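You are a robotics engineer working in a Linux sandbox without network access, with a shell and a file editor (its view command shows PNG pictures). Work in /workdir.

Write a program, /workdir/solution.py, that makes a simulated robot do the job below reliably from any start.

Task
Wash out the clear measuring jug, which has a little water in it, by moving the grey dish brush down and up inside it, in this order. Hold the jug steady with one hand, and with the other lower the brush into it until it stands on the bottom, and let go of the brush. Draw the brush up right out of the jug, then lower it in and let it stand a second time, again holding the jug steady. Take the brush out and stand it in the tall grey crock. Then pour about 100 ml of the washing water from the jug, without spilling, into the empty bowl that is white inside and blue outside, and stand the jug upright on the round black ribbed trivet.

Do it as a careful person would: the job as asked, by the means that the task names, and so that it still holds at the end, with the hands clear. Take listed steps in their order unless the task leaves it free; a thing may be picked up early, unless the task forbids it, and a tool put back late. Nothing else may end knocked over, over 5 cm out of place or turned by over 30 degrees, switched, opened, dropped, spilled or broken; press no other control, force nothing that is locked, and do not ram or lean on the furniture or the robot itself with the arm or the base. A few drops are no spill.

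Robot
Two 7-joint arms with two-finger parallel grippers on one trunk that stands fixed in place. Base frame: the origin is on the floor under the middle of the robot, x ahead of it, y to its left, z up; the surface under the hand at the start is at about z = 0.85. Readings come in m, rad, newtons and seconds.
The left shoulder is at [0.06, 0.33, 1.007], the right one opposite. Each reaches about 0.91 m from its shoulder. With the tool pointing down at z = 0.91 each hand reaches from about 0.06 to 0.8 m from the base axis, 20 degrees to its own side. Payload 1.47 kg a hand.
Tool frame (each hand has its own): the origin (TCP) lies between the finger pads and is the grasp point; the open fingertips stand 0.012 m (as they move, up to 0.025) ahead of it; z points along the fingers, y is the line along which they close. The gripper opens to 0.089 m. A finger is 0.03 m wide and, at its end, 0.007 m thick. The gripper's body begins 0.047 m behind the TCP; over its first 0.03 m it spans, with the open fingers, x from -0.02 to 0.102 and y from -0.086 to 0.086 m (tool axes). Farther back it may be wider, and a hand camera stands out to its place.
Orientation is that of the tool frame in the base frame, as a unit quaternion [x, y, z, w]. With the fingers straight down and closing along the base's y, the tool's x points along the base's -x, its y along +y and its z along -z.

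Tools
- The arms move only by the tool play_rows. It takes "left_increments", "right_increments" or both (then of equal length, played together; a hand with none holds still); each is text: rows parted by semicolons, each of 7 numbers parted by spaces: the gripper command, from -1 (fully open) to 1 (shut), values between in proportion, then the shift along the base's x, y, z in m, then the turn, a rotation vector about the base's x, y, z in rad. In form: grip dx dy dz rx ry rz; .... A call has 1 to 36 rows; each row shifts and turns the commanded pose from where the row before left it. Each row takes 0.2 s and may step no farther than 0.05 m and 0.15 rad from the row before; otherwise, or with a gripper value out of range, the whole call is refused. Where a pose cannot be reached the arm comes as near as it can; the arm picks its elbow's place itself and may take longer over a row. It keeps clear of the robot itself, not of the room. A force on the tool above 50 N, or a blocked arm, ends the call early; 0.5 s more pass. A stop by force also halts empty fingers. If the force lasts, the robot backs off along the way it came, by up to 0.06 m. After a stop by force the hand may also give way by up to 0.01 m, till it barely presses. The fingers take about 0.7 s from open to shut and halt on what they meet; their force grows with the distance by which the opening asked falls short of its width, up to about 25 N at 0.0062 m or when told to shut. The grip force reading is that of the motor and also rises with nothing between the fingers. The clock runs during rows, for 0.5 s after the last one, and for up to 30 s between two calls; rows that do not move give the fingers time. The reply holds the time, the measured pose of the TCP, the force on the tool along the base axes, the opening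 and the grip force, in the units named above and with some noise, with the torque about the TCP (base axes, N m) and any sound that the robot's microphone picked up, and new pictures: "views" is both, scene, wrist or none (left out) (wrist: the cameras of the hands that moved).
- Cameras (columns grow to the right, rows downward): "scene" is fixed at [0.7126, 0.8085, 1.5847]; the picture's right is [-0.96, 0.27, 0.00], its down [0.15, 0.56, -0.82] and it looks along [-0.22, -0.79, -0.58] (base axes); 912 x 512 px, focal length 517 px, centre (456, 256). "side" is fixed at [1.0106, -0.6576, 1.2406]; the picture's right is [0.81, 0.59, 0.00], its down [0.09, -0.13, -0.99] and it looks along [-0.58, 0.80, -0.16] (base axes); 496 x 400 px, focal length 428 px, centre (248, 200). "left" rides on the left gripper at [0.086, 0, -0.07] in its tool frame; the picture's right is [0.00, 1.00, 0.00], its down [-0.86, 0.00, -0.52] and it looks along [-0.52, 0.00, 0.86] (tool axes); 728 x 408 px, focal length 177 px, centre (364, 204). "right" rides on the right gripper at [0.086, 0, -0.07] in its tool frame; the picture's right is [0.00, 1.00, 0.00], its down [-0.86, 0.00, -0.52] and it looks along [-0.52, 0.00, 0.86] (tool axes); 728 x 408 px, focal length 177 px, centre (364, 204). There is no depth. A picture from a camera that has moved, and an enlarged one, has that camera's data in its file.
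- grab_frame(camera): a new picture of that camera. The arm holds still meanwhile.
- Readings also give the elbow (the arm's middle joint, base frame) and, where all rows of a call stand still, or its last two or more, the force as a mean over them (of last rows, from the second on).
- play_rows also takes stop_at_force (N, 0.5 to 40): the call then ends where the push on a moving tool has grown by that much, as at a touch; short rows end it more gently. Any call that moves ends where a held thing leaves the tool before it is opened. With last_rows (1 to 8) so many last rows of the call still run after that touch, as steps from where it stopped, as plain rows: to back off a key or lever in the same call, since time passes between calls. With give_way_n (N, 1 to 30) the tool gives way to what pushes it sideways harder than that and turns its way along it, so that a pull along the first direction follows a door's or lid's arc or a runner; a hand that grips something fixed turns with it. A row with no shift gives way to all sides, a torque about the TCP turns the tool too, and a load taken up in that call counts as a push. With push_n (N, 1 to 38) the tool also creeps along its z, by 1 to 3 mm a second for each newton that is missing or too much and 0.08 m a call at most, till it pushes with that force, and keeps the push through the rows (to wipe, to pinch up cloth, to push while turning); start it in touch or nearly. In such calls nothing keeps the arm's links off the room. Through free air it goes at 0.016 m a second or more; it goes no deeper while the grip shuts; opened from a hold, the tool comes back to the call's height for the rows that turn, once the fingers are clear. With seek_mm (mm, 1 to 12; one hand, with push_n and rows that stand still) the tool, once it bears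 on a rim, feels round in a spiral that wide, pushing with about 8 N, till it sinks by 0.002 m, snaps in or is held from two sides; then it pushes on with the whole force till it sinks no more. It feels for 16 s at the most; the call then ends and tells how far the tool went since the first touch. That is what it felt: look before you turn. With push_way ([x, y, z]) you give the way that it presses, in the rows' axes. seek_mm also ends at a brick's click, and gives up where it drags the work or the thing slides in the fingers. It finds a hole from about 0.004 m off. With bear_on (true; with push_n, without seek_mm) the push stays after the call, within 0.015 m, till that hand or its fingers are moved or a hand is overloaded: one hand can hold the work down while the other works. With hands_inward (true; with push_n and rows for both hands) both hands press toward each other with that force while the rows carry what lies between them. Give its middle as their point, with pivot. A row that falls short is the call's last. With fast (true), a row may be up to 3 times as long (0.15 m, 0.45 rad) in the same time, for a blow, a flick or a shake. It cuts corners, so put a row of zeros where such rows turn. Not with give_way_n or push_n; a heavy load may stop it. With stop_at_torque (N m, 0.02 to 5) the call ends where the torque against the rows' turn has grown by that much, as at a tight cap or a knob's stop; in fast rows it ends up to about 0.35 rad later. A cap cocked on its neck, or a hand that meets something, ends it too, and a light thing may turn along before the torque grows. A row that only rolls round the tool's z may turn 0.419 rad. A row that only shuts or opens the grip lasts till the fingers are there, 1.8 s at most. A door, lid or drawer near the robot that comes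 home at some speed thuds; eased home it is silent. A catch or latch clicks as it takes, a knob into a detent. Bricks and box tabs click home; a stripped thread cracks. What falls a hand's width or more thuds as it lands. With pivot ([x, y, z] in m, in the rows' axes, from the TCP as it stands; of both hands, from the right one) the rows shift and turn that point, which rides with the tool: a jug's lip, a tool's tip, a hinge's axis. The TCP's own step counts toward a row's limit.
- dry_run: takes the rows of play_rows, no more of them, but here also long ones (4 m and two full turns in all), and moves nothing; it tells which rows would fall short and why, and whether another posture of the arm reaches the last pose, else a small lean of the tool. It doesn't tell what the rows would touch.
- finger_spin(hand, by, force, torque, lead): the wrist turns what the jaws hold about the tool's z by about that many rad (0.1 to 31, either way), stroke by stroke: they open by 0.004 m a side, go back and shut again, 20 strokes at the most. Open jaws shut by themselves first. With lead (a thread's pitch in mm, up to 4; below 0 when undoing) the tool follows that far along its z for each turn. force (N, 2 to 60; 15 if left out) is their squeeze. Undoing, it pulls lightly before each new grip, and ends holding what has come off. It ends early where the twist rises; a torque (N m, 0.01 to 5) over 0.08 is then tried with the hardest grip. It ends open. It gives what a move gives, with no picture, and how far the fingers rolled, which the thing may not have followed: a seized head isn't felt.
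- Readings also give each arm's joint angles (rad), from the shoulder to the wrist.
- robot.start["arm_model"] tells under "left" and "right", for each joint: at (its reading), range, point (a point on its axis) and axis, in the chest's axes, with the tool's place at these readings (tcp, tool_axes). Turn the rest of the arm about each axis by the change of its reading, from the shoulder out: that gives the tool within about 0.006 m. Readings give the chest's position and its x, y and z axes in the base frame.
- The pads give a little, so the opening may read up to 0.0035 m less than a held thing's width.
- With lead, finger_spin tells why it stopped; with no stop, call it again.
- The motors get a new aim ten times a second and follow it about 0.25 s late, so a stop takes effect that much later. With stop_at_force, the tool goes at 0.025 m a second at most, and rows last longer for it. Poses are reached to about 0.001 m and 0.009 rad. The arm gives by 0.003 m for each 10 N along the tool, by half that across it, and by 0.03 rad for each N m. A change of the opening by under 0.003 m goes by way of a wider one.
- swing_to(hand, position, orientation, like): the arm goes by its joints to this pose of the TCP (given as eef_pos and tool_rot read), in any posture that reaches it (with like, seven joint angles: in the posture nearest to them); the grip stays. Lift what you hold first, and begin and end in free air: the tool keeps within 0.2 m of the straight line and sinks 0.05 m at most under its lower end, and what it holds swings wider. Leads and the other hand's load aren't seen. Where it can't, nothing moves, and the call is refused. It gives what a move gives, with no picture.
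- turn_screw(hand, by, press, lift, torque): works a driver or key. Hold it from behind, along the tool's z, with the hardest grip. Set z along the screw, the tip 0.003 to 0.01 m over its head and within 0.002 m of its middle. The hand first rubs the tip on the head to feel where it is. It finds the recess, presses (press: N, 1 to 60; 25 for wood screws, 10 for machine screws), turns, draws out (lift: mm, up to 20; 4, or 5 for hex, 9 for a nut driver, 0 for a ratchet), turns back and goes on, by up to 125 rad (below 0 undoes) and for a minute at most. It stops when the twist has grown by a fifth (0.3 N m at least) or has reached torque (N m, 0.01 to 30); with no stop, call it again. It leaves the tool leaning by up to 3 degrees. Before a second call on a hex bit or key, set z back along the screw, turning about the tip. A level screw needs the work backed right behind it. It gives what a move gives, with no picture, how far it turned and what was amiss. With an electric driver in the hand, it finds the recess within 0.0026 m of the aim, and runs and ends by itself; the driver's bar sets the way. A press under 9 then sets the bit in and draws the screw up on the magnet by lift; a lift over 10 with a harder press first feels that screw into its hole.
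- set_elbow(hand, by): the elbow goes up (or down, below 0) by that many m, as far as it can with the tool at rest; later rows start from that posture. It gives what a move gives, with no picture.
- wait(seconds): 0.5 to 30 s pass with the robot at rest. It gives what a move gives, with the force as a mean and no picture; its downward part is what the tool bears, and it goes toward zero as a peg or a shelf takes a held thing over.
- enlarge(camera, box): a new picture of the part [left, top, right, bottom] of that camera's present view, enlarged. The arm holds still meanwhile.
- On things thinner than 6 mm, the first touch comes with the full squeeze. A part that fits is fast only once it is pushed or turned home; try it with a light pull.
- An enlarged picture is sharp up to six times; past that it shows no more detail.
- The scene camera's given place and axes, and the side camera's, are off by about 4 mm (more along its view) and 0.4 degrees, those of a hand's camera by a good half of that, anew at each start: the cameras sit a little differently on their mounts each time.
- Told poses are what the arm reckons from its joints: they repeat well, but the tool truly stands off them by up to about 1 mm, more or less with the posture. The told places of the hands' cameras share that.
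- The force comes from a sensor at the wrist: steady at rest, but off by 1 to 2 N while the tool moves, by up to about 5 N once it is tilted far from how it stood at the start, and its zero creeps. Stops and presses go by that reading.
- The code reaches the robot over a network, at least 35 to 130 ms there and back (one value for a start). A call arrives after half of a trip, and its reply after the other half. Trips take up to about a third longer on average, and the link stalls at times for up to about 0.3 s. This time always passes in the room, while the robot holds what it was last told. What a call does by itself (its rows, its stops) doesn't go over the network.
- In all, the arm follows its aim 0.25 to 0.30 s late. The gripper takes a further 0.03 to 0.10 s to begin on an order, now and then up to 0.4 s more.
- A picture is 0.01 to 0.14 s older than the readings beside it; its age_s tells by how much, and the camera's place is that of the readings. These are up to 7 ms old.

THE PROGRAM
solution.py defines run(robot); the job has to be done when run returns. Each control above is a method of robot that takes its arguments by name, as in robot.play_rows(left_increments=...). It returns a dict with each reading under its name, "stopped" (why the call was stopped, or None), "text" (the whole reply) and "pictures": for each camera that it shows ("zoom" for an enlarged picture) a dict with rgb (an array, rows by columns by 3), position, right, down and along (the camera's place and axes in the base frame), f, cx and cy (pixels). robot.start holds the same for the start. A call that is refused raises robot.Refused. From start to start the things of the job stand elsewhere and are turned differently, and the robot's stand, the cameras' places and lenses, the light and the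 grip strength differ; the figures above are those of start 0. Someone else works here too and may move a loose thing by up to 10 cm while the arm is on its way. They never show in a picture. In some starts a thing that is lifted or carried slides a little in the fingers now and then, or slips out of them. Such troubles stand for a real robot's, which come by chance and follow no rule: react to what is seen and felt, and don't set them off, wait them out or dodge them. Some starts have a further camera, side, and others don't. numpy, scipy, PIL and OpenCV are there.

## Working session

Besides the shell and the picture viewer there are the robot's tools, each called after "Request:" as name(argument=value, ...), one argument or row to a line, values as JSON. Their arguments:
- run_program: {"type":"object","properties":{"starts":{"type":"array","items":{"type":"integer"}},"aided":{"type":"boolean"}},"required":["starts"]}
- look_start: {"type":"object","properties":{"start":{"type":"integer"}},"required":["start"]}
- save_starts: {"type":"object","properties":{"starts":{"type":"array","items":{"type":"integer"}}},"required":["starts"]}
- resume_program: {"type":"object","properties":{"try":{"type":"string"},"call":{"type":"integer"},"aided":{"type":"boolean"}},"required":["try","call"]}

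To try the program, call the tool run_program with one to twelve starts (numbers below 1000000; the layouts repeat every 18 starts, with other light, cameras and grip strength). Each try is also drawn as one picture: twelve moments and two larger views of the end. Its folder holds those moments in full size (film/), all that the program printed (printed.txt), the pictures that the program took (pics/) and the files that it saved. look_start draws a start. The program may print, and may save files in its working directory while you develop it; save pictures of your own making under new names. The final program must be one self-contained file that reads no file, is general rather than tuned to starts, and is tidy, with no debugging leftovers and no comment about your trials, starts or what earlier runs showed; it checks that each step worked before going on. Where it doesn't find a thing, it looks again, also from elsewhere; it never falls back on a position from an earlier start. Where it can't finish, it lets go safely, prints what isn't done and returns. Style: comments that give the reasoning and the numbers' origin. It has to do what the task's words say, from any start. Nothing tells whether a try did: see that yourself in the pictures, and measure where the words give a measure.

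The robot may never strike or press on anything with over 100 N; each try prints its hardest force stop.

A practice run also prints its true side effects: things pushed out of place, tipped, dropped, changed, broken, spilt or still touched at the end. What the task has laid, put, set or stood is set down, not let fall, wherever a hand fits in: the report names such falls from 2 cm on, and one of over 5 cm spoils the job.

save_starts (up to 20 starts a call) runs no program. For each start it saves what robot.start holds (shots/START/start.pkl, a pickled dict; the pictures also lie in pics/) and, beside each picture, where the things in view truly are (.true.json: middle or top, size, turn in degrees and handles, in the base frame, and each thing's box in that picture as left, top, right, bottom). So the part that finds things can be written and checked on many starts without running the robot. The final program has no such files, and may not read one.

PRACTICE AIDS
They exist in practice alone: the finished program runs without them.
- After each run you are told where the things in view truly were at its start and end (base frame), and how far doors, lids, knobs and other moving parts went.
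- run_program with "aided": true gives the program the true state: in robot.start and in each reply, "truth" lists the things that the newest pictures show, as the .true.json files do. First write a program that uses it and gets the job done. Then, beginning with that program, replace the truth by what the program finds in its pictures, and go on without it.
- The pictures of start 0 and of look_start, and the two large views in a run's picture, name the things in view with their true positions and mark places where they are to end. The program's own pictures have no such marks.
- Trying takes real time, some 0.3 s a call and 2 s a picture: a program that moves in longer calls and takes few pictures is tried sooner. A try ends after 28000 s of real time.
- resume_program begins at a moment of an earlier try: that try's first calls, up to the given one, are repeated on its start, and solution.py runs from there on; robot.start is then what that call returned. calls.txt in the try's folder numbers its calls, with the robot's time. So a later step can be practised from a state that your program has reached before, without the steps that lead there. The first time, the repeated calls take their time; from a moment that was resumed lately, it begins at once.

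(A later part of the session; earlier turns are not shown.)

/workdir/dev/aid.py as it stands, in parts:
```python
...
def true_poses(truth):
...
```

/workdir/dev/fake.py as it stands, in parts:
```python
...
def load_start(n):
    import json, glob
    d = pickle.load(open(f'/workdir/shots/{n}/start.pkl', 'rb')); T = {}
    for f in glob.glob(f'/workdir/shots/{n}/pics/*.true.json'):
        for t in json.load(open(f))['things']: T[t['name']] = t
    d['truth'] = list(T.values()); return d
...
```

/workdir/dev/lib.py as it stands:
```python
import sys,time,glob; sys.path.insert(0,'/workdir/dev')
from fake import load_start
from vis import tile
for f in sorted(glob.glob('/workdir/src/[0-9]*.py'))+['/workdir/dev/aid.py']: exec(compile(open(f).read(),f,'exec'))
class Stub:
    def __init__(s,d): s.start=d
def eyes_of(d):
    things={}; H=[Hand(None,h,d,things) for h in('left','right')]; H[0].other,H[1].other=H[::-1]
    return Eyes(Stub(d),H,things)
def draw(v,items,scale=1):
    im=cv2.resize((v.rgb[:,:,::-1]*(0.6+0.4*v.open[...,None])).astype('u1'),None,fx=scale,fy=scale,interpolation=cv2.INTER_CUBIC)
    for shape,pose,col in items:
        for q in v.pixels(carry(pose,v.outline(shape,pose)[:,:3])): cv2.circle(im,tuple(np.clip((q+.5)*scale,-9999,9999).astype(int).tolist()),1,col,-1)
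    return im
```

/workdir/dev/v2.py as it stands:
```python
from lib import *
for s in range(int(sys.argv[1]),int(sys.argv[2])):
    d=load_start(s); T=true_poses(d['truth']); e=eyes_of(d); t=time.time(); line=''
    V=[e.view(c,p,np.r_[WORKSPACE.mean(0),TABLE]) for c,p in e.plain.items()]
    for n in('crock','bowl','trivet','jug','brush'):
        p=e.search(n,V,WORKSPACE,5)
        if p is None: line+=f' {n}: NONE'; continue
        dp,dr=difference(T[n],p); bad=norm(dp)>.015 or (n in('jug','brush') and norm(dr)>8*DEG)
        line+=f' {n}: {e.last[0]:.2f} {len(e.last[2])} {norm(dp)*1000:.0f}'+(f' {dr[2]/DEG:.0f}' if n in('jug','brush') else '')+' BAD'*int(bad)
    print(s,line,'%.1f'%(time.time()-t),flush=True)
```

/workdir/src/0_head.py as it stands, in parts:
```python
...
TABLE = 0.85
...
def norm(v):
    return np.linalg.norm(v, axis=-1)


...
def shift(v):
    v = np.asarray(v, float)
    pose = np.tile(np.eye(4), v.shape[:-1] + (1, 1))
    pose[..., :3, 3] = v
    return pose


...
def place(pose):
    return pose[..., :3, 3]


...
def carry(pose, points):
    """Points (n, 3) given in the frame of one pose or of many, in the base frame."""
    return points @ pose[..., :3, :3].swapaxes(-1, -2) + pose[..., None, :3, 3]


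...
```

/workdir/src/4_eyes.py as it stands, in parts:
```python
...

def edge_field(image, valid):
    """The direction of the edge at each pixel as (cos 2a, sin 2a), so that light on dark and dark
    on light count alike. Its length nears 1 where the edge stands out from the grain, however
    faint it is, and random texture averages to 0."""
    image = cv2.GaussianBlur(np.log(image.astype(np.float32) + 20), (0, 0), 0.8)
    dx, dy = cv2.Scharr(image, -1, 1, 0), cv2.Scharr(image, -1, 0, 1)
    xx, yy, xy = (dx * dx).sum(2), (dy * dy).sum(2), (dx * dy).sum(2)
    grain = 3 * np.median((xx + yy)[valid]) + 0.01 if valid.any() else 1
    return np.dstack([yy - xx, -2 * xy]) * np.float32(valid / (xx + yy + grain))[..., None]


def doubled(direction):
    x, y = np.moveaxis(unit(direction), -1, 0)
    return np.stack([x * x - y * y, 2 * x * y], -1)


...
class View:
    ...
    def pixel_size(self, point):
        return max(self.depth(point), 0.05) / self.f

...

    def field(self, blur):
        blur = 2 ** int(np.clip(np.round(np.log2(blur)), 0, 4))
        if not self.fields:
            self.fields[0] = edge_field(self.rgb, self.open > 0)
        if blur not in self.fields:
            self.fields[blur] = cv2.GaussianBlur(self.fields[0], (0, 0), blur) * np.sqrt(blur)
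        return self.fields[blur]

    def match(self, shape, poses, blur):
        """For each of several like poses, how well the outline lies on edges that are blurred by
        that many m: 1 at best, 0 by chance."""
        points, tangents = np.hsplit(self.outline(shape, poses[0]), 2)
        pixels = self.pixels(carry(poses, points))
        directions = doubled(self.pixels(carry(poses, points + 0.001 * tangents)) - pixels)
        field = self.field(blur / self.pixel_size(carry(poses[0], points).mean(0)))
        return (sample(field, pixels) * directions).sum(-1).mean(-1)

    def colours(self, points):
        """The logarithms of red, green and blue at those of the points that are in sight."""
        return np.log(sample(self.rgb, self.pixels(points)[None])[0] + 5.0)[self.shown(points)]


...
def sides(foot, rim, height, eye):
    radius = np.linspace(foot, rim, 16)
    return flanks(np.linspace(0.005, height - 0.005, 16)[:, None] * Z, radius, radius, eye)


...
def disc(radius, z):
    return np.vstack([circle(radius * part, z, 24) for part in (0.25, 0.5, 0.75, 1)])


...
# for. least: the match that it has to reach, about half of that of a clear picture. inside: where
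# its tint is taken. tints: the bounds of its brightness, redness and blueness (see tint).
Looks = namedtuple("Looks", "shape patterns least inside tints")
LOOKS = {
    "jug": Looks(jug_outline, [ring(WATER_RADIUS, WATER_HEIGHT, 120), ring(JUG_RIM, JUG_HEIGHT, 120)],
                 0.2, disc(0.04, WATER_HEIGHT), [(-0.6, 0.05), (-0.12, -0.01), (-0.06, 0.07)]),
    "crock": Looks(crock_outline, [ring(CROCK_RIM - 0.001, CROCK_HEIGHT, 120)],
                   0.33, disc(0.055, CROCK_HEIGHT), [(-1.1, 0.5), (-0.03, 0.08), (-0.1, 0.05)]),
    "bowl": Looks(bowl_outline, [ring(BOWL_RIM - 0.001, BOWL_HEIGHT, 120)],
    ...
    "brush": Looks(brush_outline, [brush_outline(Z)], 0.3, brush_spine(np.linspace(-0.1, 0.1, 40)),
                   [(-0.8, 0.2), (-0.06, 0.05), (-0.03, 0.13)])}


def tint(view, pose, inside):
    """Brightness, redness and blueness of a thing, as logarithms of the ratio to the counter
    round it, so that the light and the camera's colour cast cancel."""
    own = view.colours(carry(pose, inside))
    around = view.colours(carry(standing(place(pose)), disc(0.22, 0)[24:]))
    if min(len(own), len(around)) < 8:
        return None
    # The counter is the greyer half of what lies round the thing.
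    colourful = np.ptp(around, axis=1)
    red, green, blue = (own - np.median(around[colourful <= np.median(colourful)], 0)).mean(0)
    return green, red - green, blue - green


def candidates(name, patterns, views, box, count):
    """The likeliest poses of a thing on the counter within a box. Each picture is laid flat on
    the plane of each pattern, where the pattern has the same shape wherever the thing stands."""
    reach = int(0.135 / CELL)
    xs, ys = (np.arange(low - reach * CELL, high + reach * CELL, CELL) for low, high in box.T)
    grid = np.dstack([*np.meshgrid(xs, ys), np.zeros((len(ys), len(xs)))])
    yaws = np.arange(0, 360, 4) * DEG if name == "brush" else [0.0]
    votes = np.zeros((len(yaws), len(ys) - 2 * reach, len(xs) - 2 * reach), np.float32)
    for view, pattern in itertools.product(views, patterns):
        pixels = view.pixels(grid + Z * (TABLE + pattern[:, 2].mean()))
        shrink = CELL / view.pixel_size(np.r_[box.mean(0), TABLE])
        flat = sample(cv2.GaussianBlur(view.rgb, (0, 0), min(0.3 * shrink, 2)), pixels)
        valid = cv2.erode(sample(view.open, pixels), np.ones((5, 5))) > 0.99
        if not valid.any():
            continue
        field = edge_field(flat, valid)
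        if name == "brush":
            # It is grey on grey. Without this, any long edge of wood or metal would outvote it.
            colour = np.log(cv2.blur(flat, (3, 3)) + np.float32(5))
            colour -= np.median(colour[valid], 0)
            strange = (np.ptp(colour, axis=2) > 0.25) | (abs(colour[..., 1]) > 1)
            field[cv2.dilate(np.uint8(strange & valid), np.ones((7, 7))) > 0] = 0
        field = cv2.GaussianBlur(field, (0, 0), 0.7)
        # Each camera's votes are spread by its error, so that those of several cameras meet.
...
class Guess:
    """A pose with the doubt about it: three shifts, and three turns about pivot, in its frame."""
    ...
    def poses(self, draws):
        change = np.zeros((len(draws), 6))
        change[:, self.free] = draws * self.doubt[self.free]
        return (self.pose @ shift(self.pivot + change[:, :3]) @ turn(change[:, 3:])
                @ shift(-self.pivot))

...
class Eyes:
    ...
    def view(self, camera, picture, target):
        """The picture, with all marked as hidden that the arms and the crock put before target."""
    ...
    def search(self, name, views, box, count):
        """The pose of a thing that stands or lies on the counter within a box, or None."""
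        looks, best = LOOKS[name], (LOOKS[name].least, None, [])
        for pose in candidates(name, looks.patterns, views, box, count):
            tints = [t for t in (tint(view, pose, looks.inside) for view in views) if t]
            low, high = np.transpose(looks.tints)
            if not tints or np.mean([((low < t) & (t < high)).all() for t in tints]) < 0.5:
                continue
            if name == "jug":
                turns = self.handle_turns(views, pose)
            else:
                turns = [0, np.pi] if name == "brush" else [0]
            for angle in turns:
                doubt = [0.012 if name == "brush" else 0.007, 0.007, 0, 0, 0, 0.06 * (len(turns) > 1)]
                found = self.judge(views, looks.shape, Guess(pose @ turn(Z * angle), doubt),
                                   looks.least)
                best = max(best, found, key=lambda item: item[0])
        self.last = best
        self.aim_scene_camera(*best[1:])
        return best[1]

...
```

View /workdir/view/z.png

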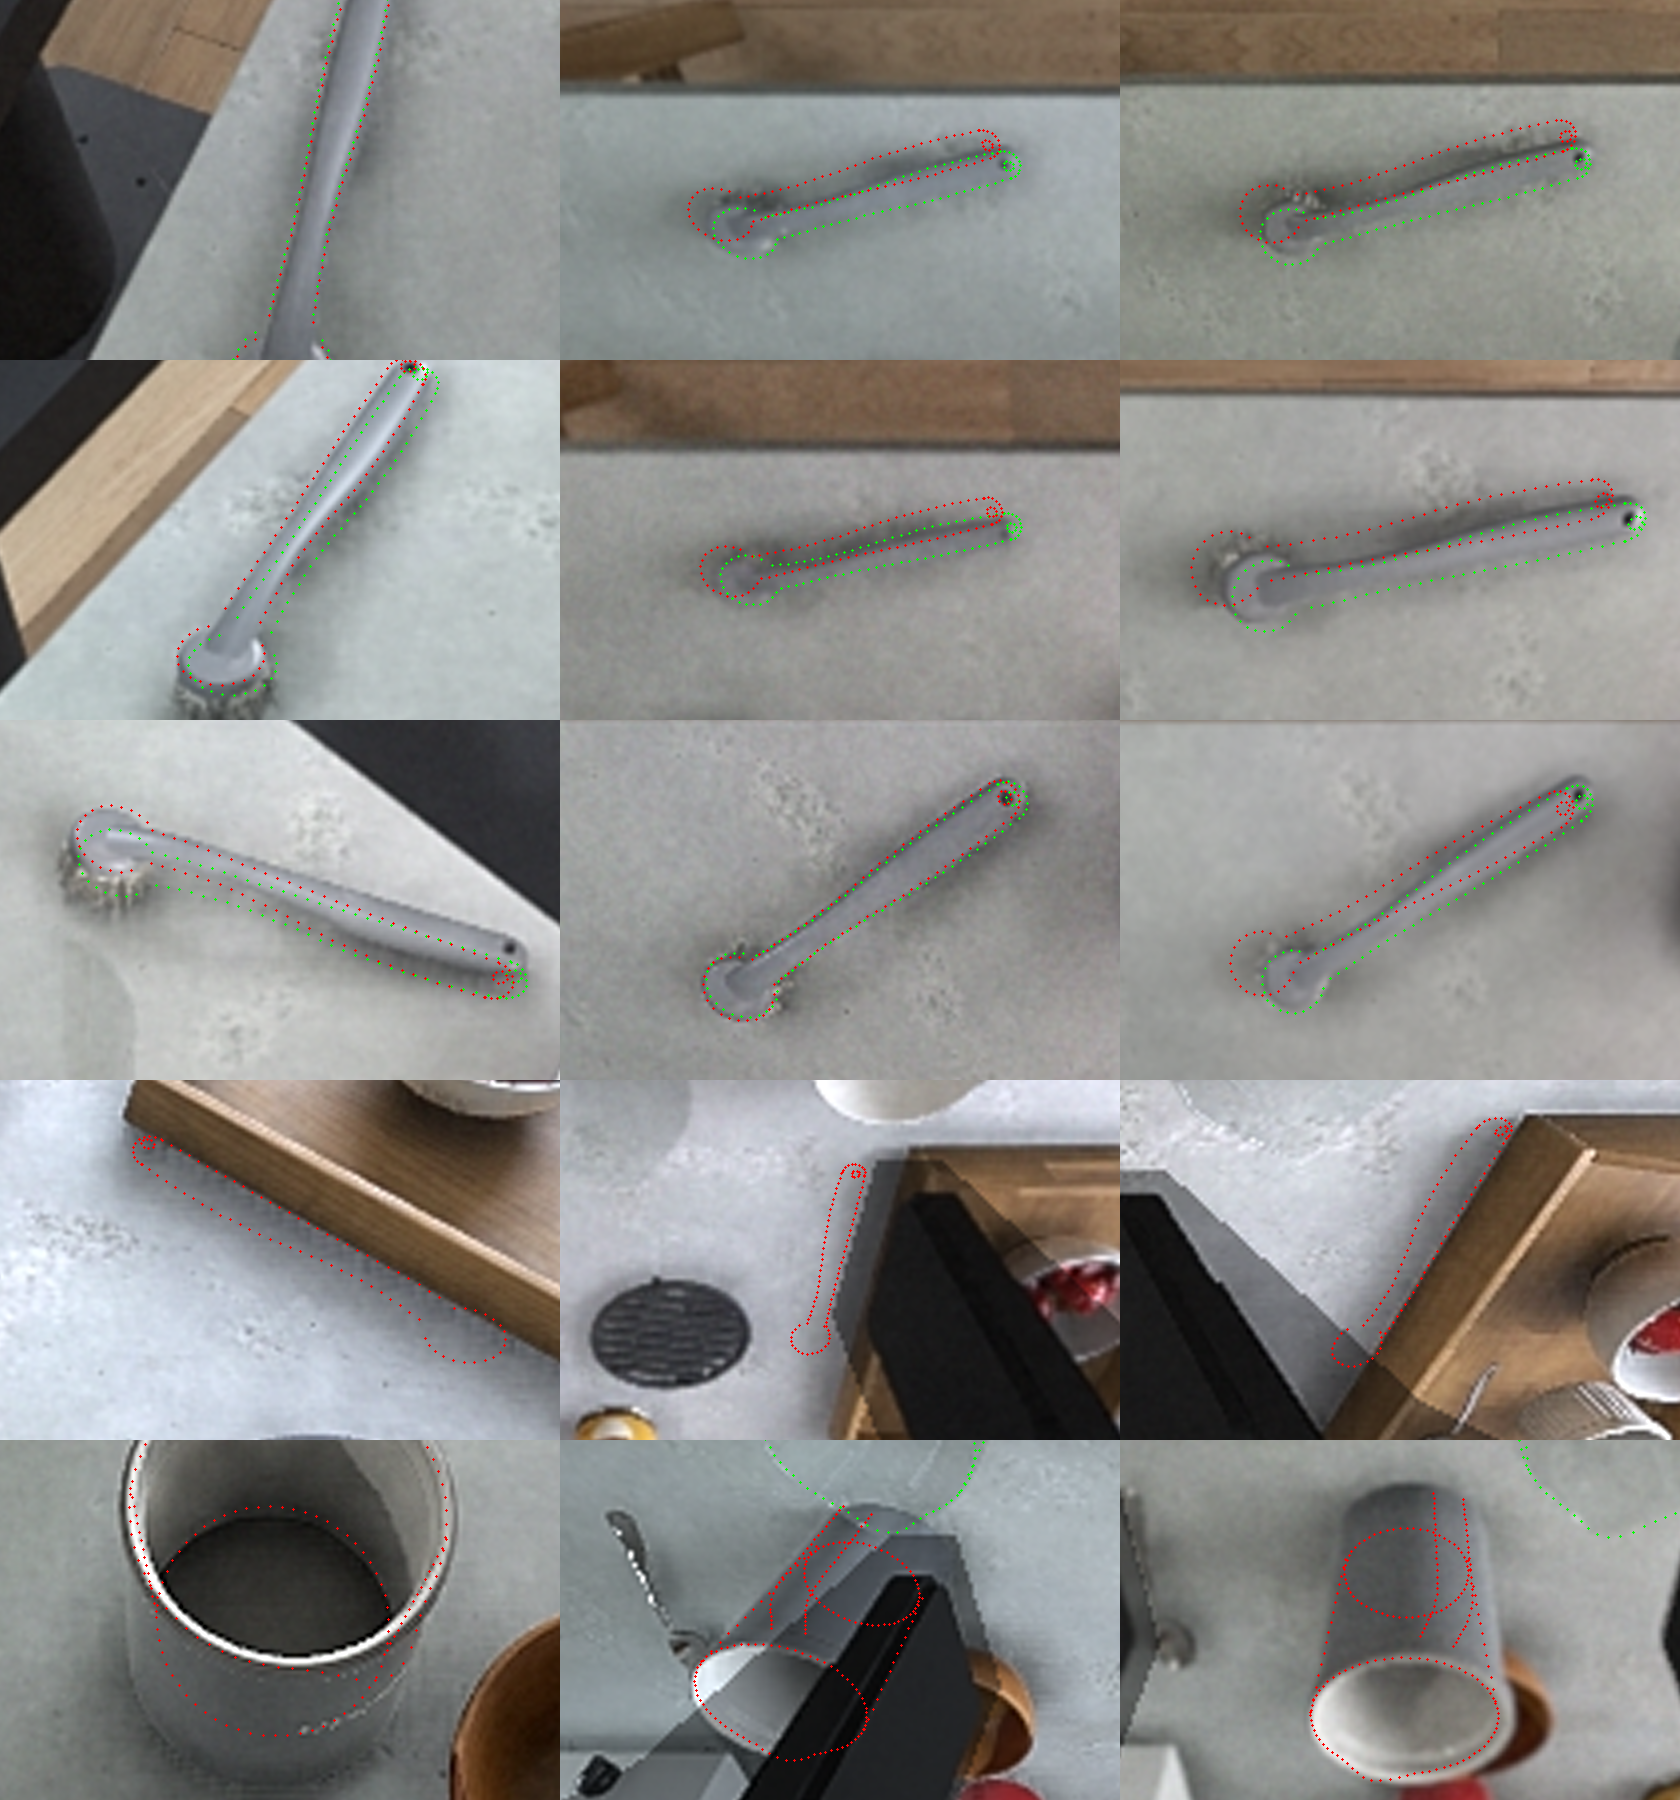

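```bash
cd /workdir/dev; export OMP_NUM_THREADS=1; cat > v3.py <<'E'
import lib
from lib import *
def make(k,chroma,g,mode):
    def ef(image, valid):
        image = np.log(image.astype(np.float32) + 20)
        grey=image.mean(2,keepdims=True); image=grey+chroma*(image-grey)
        image = cv2.GaussianBlur(image, (0, 0), 0.8)
        dx, dy = cv2.Scharr(image, -1, 1, 0), cv2.Scharr(image, -1, 0, 1)
        xx, yy, xy = (dx * dx).sum(2), (dy * dy).sum(2), (dx * dy).sum(2)
        m=np.sqrt(xx+yy)
        if mode=='top': m=cv2.morphologyEx(m,cv2.MORPH_TOPHAT,np.ones((k,k)))
        if mode=='blur': m=np.maximum(m-cv2.GaussianBlur(m,(0,0),k),0)
        grain = g * np.median((xx + yy)[valid]) + 0.01 if valid.any() else 1
        return np.dstack([yy - xx, -2 * xy]) * np.float32(valid / (xx + yy + 1e-9)*m*m/(m*m+grain))[..., None]
    return ef
D=[]
for s in range(38):
    d=load_start(s); T=true_poses(d['truth']); e=eyes_of(d)
    D.append((T,[e.view(c,p,np.r_[WORKSPACE.mean(0),TABLE]) for c,p in e.plain.items()]))
opts=[(0,1,3,''),(5,1,1,'top'),(7,1,2,'top'),(2.5,1,.5,'blur'),(0,5,3,''),(5,5,1,'top'),(7,5,1,'top'),(2.5,5,.3,'blur'),(2.5,3,.3,'blur'),(2.5,10,.2,'blur')]
for o in opts[int(sys.argv[1])::2]:
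    lib.edge_field=make(*o); out=[]
    for n in('brush','jug'):
        E=[];S=[];F=[]
        for T,V in D:
            for v in V[1:]:
                if n=='brush': v.fields={}
                g=Guess(T[n]@shift([.004,.004,0]),[.012,.008,0,0,0,.06]); p,sc=g.fit(v,LOOKS[n].shape); E.append(norm(place(p)-place(T[n]))*1000); S.append(sc)
                F.append(Guess(T[n]@shift([.0,.06,0]),[.007,.007,0,0,0,.06]).fit(v,LOOKS[n].shape)[1])
        out+=[n,np.percentile(E,[50,90,100]).round(1),(np.array(E)>9).sum(),np.percentile(S,[0,10,50]).round(2),np.percentile(F,[50,90]).round(2)]
    for T,V in D:
        for v in V: v.fields={}
    print(o,*out,flush=True)
E
(python3 v3.py 0 > /tmp/o1 2>&1 & python3 v3.py 1 >/tmp/o2 2>&1; wait); cat /tmp/o1 /tmp/o2
```

```text
(0, 1, 3, '') brush [ 6.  19.1 22.2] 25 [0.39 0.48 0.56] [0.26 0.4 ] jug [ 3.3  6.5 12.6] 4 [0.26 0.34 0.42] [0.05 0.1 ]
(7, 1, 2, 'top') brush [ 5.  14.  21.1] 14 [0.33 0.39 0.49] [0.12 0.33] jug [ 3.4  6.5 12.6] 4 [0.25 0.32 0.41] [0.03 0.12]
(0, 5, 3, '') brush [ 4.   7.  12.6] 4 [0.4  0.47 0.59] [0.21 0.38] jug [ 3.2  6.4 12.2] 4 [0.2  0.28 0.37] [0.04 0.08]
(7, 5, 1, 'top') brush [ 4.   7.3 12.9] 4 [0.33 0.4  0.53] [0.13 0.35] jug [ 3.4  6.5 12.5] 4 [0.21 0.29 0.37] [0.02 0.09]
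(2.5, 3, 0.3, 'blur') brush [ 4.6  8.2 23. ] 7 [0.24 0.29 0.36] [0.07 0.27] jug [ 3.4  6.7 14.2] 4 [0.19 0.23 0.32] [0.01 0.06]
(5, 1, 1, 'top') brush [ 4.6  8.8 21.3] 7 [0.34 0.38 0.48] [0.12 0.33] jug [ 3.3  6.4 12.8] 4 [0.27 0.32 0.42] [0.03 0.14]
(2.5, 1, 0.5, 'blur') brush [ 4.8  8.3 22.9] 7 [0.23 0.28 0.35] [0.08 0.23] jug [ 3.4  7.  14.2] 4 [0.2  0.24 0.32] [0.02 0.06]
(5, 5, 1, 'top') brush [ 4.2  7.5 13.1] 4 [0.28 0.35 0.46] [0.07 0.28] jug [ 3.4  6.5 12.4] 4 [0.18 0.26 0.33] [0.02 0.07]
(2.5, 5, 0.3, 'blur') brush [ 4.4  7.6 12.7] 4 [0.24 0.28 0.38] [0.05 0.28] jug [ 3.4  6.6 14.1] 4 [0.16 0.22 0.28] [0.01 0.06]
(2.5, 10, 0.2, 'blur') brush [ 4.1  7.2 11.8] 2 [0.25 0.34 0.44] [0.03 0.28] jug [ 3.3  6.4 13.6] 3 [0.13 0.19 0.26] [0.01 0.06]
```

```bash
cd /workdir; python3 - <<'E'
s=open('src/4_eyes.py').read()
a=s.index('def edge_field'); b=s.index('def doubled')
s=s[:a]+'''def edge_field(image, valid, by_hue):
    """The direction of the edge at each pixel as (cos 2a, sin 2a), so that light on dark and dark
    on light count alike. Its length nears 1 where the edge stands out from the grain, however
    faint it is, and random texture averages to 0. The brush is as bright as the counter and only
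    a little bluer, so with by_hue a change of hue counts sixfold."""
    image = np.log(image.astype(np.float32) + 20)
    if by_hue:
        image += 5 * (image - image.mean(2, keepdims=True))
    image = cv2.GaussianBlur(image, (0, 0), 0.8)
    dx, dy = cv2.Scharr(image, -1, 1, 0), cv2.Scharr(image, -1, 0, 1)
    xx, yy, xy = (dx * dx).sum(2), (dy * dy).sum(2), (dx * dy).sum(2)
    energy = xx + yy + 1e-9
    # Only narrow ridges of the slope count, which leaves out soft shadows.
    sharp = cv2.morphologyEx(np.sqrt(energy), cv2.MORPH_TOPHAT, np.ones((5, 5))) ** 2
    grain = np.median(energy[valid]) + 0.01 if valid.any() else 1
    strength = np.float32(valid * sharp / (sharp + grain))
    return np.dstack([yy - xx, -2 * xy]) * (strength / energy)[..., None]


'''+s[b:]
s=s.replace('''    def field(self, blur):
        blur = 2 ** int(np.clip(np.round(np.log2(blur)), 0, 4))
        if not self.fields:
            self.fields[0] = edge_field(self.rgb, self.open > 0)
        if blur not in self.fields:
            self.fields[blur] = cv2.GaussianBlur(self.fields[0], (0, 0), blur) * np.sqrt(blur)
        return self.fields[blur]
''','''    def field(self, blur, by_hue):
        if (blur, by_hue) not in self.fields:
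            self.fields[blur, by_hue] = (
                cv2.GaussianBlur(self.field(0, by_hue), (0, 0), blur) * blur ** 0.5 if blur
                else edge_field(self.rgb, self.open > 0, by_hue))
        return self.fields[blur, by_hue]
''').replace('''        field = self.field(blur / self.pixel_size(carry(poses[0], points).mean(0)))
''','''        octave = np.log2(blur / self.pixel_size(carry(poses[0], points).mean(0)))
        field = self.field(2 ** int(np.clip(round(octave), 0, 4)), shape is brush_outline)
''').replace('field = edge_field(flat, valid)','field = edge_field(flat, valid, name == "brush")')
s=s.replace('''            tints = [t for t in (tint''','''            if any(norm(place(pose) - place(other)) < 0.08 for known, other in self.things.items()
                   if known not in (name, "brush")):
                continue
            tints = [t for t in (tint''')
s=s.replace('''        self.last = best
''','''        self.last = best
''').replace('''                best = max(best, found''','''                self.all.append((found[0], pose))
                best = max(best, found''').replace('''        looks, best =''','''        self.all = []
        looks, best =''')
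open('src/4_eyes.py','w').write(s)
s=open('dev/v2.py').read()
s=s.replace("        dp,dr=","        e.things[n]=p; f=max([a for a,q in e.all if norm(place(q)-place(T[n]))>.1]+[0])\n        dp,dr=").replace("{e.last[0]:.2f}","{e.last[0]:.2f}/{f:.2f}")
open('dev/v2.py','w').write(s)
E
export OMP_NUM_THREADS=1; cd dev; (python3 v2.py 0 19 > /tmp/o1 2>&1 & python3 v2.py 19 38 >/tmp/o2 2>&1; wait); cat /tmp/o1 /tmp/o2
```

```text
0  crock: 0.55/0.26 3 2 bowl: 0.75/0.39 3 1 trivet: 0.60/0.00 2 3 jug: 0.45/0.00 3 1 -2 brush: 0.47/0.00 3 4 -0 7.1
1  crock: 0.53/0.26 3 3 bowl: 0.77/0.26 3 1 trivet: 0.63/0.00 3 4 jug: 0.38/0.00 3 3 0 brush: 0.35/0.00 2 2 0 7.1
2  crock: 0.61/0.15 2 7 bowl: 0.68/0.00 3 9 trivet: 0.68/0.00 2 3 jug: 0.43/0.00 3 5 -0 brush: 0.51/0.38 3 5 0 8.3
3  crock: 0.56/0.23 2 6 bowl: 0.72/0.39 3 2 trivet: 0.65/0.00 3 8 jug: 0.44/0.00 3 4 -0 brush: 0.40/0.28 3 4 -0 7.5
4  crock: 0.58/0.15 2 3 bowl: 0.74/0.33 3 6 trivet: 0.66/0.00 2 6 jug: 0.42/0.00 3 4 0 brush: 0.43/0.33 3 3 0 6.7
5  crock: 0.57/0.18 2 1 bowl: 0.77/0.36 3 2 trivet: 0.65/0.00 2 7 jug: 0.47/0.00 3 3 -0 brush: 0.46/0.32 3 2 0 7.7
6  crock: 0.60/0.21 3 2 bowl: 0.77/0.00 3 4 trivet: 0.64/0.00 2 2 jug: 0.47/0.00 3 2 0 brush: 0.52/0.00 3 6 0 7.5
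7  crock: 0.50/0.19 3 5 bowl: 0.75/0.00 3 2 trivet: 0.61/0.00 2 9 jug: 0.44/0.00 3 3 -0 brush: 0.39/0.37 3 6 -0 7.0
8  crock: 0.56/0.28 3 3 bowl: 0.76/0.31 3 3 trivet: 0.66/0.00 2 4 jug: 0.45/0.00 3 6 1 brush: 0.56/0.25 3 3 0 6.8
9  crock: 0.56/0.25 3 4 bowl: 0.78/0.27 3 1 trivet: 0.65/0.00 2 1 jug: 0.50/0.00 3 1 1 brush: 0.53/0.00 3 2 -0 7.4
10  crock: 0.54/0.18 2 1 bowl: 0.73/0.00 3 2 trivet: 0.63/0.00 3 4 jug: 0.34/0.00 3 1 0 brush: 0.40/0.34 3 1 -0 7.5
11  crock: 0.57/0.20 3 4 bowl: 0.80/0.00 3 4 trivet: 0.68/0.00 2 5 jug: 0.46/0.00 3 4 0 brush: 0.51/0.28 3 2 -0 7.7
12  crock: 0.58/0.25 2 6 bowl: 0.69/0.00 3 7 trivet: 0.68/0.00 2 7 jug: 0.37/0.00 3 5 0 brush: 0.43/0.00 2 5 -0 8.3
13  crock: 0.55/0.16 3 2 bowl: 0.75/0.45 3 3 trivet: 0.65/0.00 2 1 jug: 0.48/0.00 3 1 -1 brush: 0.40/0.29 3 2 -0 8.4
14  crock: 0.53/0.30 3 3 bowl: 0.76/0.00 3 5 trivet: 0.64/0.00 3 1 jug: 0.47/0.00 3 3 1 brush: 0.41/0.35 3 3 -0 8.5
15  crock: 0.53/0.18 3 1 bowl: 0.72/0.27 3 3 trivet: 0.61/0.00 3 4 jug: 0.44/0.00 3 1 0 brush: 0.50/0.28 3 3 1 8.5
16  crock: 0.55/0.20 3 3 bowl: 0.76/0.00 3 2 trivet: 0.64/0.00 3 4 jug: 0.39/0.00 3 4 -0 brush: 0.49/0.49 3 567 88 BAD 7.8
17  crock: 0.53/0.28 2 4 bowl: 0.76/0.00 3 4 trivet: 0.65/0.00 2 5 jug: 0.43/0.00 3 4 -1 brush: 0.47/0.26 3 4 -0 7.9
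18  crock: 0.57/0.25 3 2 bowl: 0.75/0.40 3 3 trivet: 0.64/0.00 2 3 jug: 0.44/0.00 3 3 -1 brush: 0.51/0.39 3 4 -0 7.9
19  crock: 0.55/0.21 3 4 bowl: 0.81/0.00 3 5 trivet: 0.64/0.00 3 4 jug: 0.45/0.00 3 4 -0 brush: 0.48/0.00 3 5 0 6.8
20  crock: 0.58/0.19 3 5 bowl: 0.68/0.36 3 4 trivet: 0.67/0.00 3 4 jug: 0.40/0.00 3 3 -1 brush: 0.41/0.31 3 4 -0 7.0
21  crock: 0.57/0.20 3 4 bowl: 0.75/0.34 3 1 trivet: 0.64/0.00 3 4 jug: 0.42/0.00 3 3 0 brush: 0.44/0.31 3 4 -0 8.2
22  crock: 0.55/0.24 3 4 bowl: 0.75/0.36 3 4 trivet: 0.67/0.00 2 5 jug: 0.39/0.00 3 4 -0 brush: 0.48/0.48 3 463 13 BAD 7.8
23  crock: 0.57/0.21 2 2 bowl: 0.77/0.33 3 4 trivet: 0.64/0.00 2 4 jug: 0.46/0.00 3 3 -1 brush: 0.53/0.29 3 3 -0 7.0
24  crock: 0.55/0.24 3 2 bowl: 0.76/0.41 3 3 trivet: 0.68/0.00 2 3 jug: 0.42/0.00 3 2 0 brush: 0.48/0.00 3 3 -0 7.8
25  crock: 0.57/0.29 3 2 bowl: 0.74/0.48 3 2 trivet: 0.62/0.00 2 5 jug: 0.52/0.00 3 2 0 brush: 0.50/0.24 3 4 -0 7.9
26  crock: 0.56/0.24 3 3 bowl: 0.77/0.32 3 5 trivet: 0.62/0.00 2 5 jug: 0.38/0.00 3 8 1 brush: 0.49/0.48 3 2 0 6.6
27  crock: 0.55/0.19 3 1 bowl: 0.76/0.32 3 5 trivet: 0.63/0.00 2 4 jug: 0.44/0.00 3 2 -0 brush: 0.45/0.43 3 1 -0 6.7
28  crock: 0.57/0.26 2 3 bowl: 0.74/0.39 3 3 trivet: 0.67/0.00 3 3 jug: 0.38/0.00 3 2 -0 brush: 0.42/0.31 2 5 -0 8.0
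29  crock: 0.57/0.19 3 3 bowl: 0.79/0.24 3 4 trivet: 0.62/0.00 2 5 jug: 0.43/0.00 3 3 -0 brush: 0.47/0.42 3 2 -0 7.9
30  crock: 0.56/0.22 2 1 bowl: 0.72/0.37 3 4 trivet: 0.69/0.00 2 4 jug: 0.37/0.00 3 2 -0 brush: 0.50/0.43 3 3 -0 7.1
31  crock: 0.53/0.25 3 1 bowl: 0.77/0.35 3 2 trivet: 0.66/0.00 3 2 jug: 0.43/0.00 3 1 0 brush: 0.45/0.25 3 1 0 8.1
32  crock: 0.55/0.25 3 6 bowl: 0.76/0.00 3 6 trivet: 0.66/0.00 3 6 jug: 0.47/0.00 3 4 1 brush: 0.36/0.36 2 668 57 BAD 8.4
33  crock: 0.55/0.18 3 2 bowl: 0.75/0.00 3 3 trivet: 0.67/0.00 3 3 jug: 0.44/0.00 3 3 -1 brush: 0.50/0.00 3 4 1 8.3
34  crock: 0.61/0.22 3 2 bowl: 0.78/0.34 3 2 trivet: 0.67/0.00 2 4 jug: 0.47/0.00 3 2 0 brush: 0.53/0.43 3 4 -0 8.1
35  crock: 0.54/0.22 2 5 bowl: 0.73/0.00 3 2 trivet: 0.61/0.00 3 3 jug: 0.40/0.00 3 6 0 brush: 0.47/0.34 3 1 0 7.6
36  crock: 0.55/0.29 2 4 bowl: 0.77/0.42 3 1 trivet: 0.64/0.00 2 2 jug: 0.41/0.00 3 1 -1 brush: 0.47/0.43 3 4 -1 8.0
37  crock: 0.52/0.22 3 3 bowl: 0.77/0.28 3 5 trivet: 0.66/0.00 3 1 jug: 0.43/0.00 3 4 -0 brush: 0.43/0.39 3 3 0 7.8
```

```bash
cd /workdir; python3 - <<'E'
s=open('src/4_eyes.py').read()
a=s.index('def tint('); b=s.index('def candidates')
s=s[:a]+'''def tint_fits(name, views, pose):
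    """Whether at least half of the pictures show the thing's tint there. The tint is its
    brightness, redness and blueness as logarithms of the ratio to the counter beside it, so that
    the light and the camera's colour cast cancel. The brush needs counter on both of its sides."""
    inside, (low, high) = LOOKS[name].inside, np.transpose(LOOKS[name].tints)
    besides = [inside + Y * 0.024, inside - Y * 0.024] if name == "brush" else [disc(0.22, 0)[24:]]
    votes = []
    for view in views:
        own, *others = (view.colours(carry(pose, points)) for points in (inside, *besides))
        if min(map(len, (own, *others))) < 8:
            continue
        votes.append(True)
        for other in others:
            # The counter is the greyer half of what lies beside the thing.
            colourful = np.ptp(other, axis=1)
            red, green, blue = own.mean(0) - np.median(other[colourful <= np.median(colourful)], 0)
            tint = green, red - green, blue - green
            votes[-1] &= ((low < tint) & (tint < high)).all()
    return 2 * sum(votes) >= len(votes) > 0


'''+s[b:]
a=s.index('            tints = [t for t in'); b=s.index('            if name == "jug":\n                turns')
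s=s[:a]+'''            if not tint_fits(name, views, pose):
                continue
'''+s[b:]
s=s.replace('(see tint)','(see tint_fits)').replace('[(-0.8, 0.2), (-0.06, 0.05), (-0.03, 0.13)]','[(-0.8, 0.3), (-0.06, 0.05), (0, 0.14)]')
open('src/4_eyes.py','w').write(s)
E
export OMP_NUM_THREADS=1; cd dev; (python3 v2.py 0 19 > /tmp/o1 2>&1 & python3 v2.py 19 38 >/tmp/o2 2>&1; wait); cat /tmp/o1 /tmp/o2 | sed 's/ crock.*jug/ jug/' | paste - -; grep -c NONE /tmp/o1 /tmp/o2
```

```text
0  jug: 0.45/0.00 3 1 -2 brush: 0.47/0.00 3 4 -0 7.3	1  jug: 0.38/0.00 3 3 0 brush: 0.35/0.00 2 2 0 7.8
2  jug: 0.43/0.00 3 5 -0 brush: 0.51/0.00 3 5 0 8.0	3  jug: 0.44/0.00 3 4 -0 brush: 0.40/0.00 3 4 -0 7.6
4  jug: 0.42/0.00 3 4 0 brush: 0.43/0.00 3 3 0 7.9	5  jug: 0.47/0.00 3 3 -0 brush: 0.46/0.00 3 2 0 7.9
6  jug: 0.47/0.00 3 2 0 brush: 0.52/0.00 3 6 0 8.3	7  jug: 0.44/0.00 3 3 -0 brush: 0.39/0.00 3 6 -0 7.8
8  jug: 0.45/0.00 3 6 1 brush: 0.56/0.25 3 3 0 8.4	9  jug: 0.50/0.00 3 1 1 brush: 0.53/0.00 3 2 -0 8.6
10  jug: 0.34/0.00 3 1 0 brush: 0.40/0.34 3 1 -0 7.9	11  jug: 0.46/0.00 3 4 0 brush: 0.51/0.00 3 2 -0 8.2
12  jug: 0.37/0.00 3 5 0 brush: 0.43/0.00 2 5 -0 8.0	13  jug: 0.48/0.00 3 1 -1 brush: 0.40/0.00 3 2 -0 7.7
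14  jug: 0.47/0.00 3 3 1 brush: 0.41/0.00 3 3 -0 7.8	15  jug: 0.44/0.00 3 1 0 brush: 0.50/0.00 3 3 1 7.9
16  jug: 0.39/0.00 3 4 -0 brush: 0.45/0.00 3 3 0 7.7	17  jug: 0.43/0.00 3 4 -1 brush: 0.47/0.26 3 4 -0 7.8
18  jug: 0.44/0.00 3 3 -1 brush: 0.51/0.00 3 4 -0 7.7	19  jug: 0.45/0.00 3 4 -0 brush: 0.48/0.00 3 5 0 7.0
20  jug: 0.40/0.00 3 3 -1 brush: 0.41/0.00 3 4 -0 7.5	21  jug: 0.42/0.00 3 3 0 brush: 0.44/0.00 3 4 -0 7.3
22  jug: 0.39/0.00 3 4 -0 brush: 0.42/0.00 3 4 -0 8.0	23  jug: 0.46/0.00 3 3 -1 brush: 0.53/0.29 3 3 -0 8.2
24  jug: 0.42/0.00 3 2 0 brush: 0.48/0.00 3 3 -0 8.7	25  jug: 0.52/0.00 3 2 0 brush: 0.50/0.24 3 4 -0 8.7
26  jug: 0.38/0.00 3 8 1 brush: 0.49/0.00 3 2 0 8.0	27  jug: 0.44/0.00 3 2 -0 brush: 0.45/0.00 3 1 -0 8.0
28  jug: 0.38/0.00 3 2 -0 brush: 0.42/0.00 2 5 -0 8.2	29  jug: 0.43/0.00 3 3 -0 brush: 0.47/0.00 3 2 -0 8.2
30  jug: 0.37/0.00 3 2 -0 brush: 0.50/0.00 3 3 -0 7.6	31  jug: 0.43/0.00 3 1 0 brush: 0.45/0.25 3 1 0 8.2
32  jug: 0.47/0.00 3 4 1 brush: 0.35/0.00 2 11 -1 8.2	33  jug: 0.44/0.00 3 3 -1 brush: 0.50/0.00 3 4 1 8.1
34  jug: 0.47/0.00 3 2 0 brush: 0.53/0.00 3 4 -0 8.2	35  jug: 0.40/0.00 3 6 0 brush: 0.47/0.00 3 1 0 7.5
36  jug: 0.41/0.00 3 1 -1 brush: 0.47/0.00 3 4 -1 8.2	37  jug: 0.43/0.00 3 4 -0 brush: 0.43/0.00 3 3 0 7.9
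/tmp/o1:0
/tmp/o2:0
```

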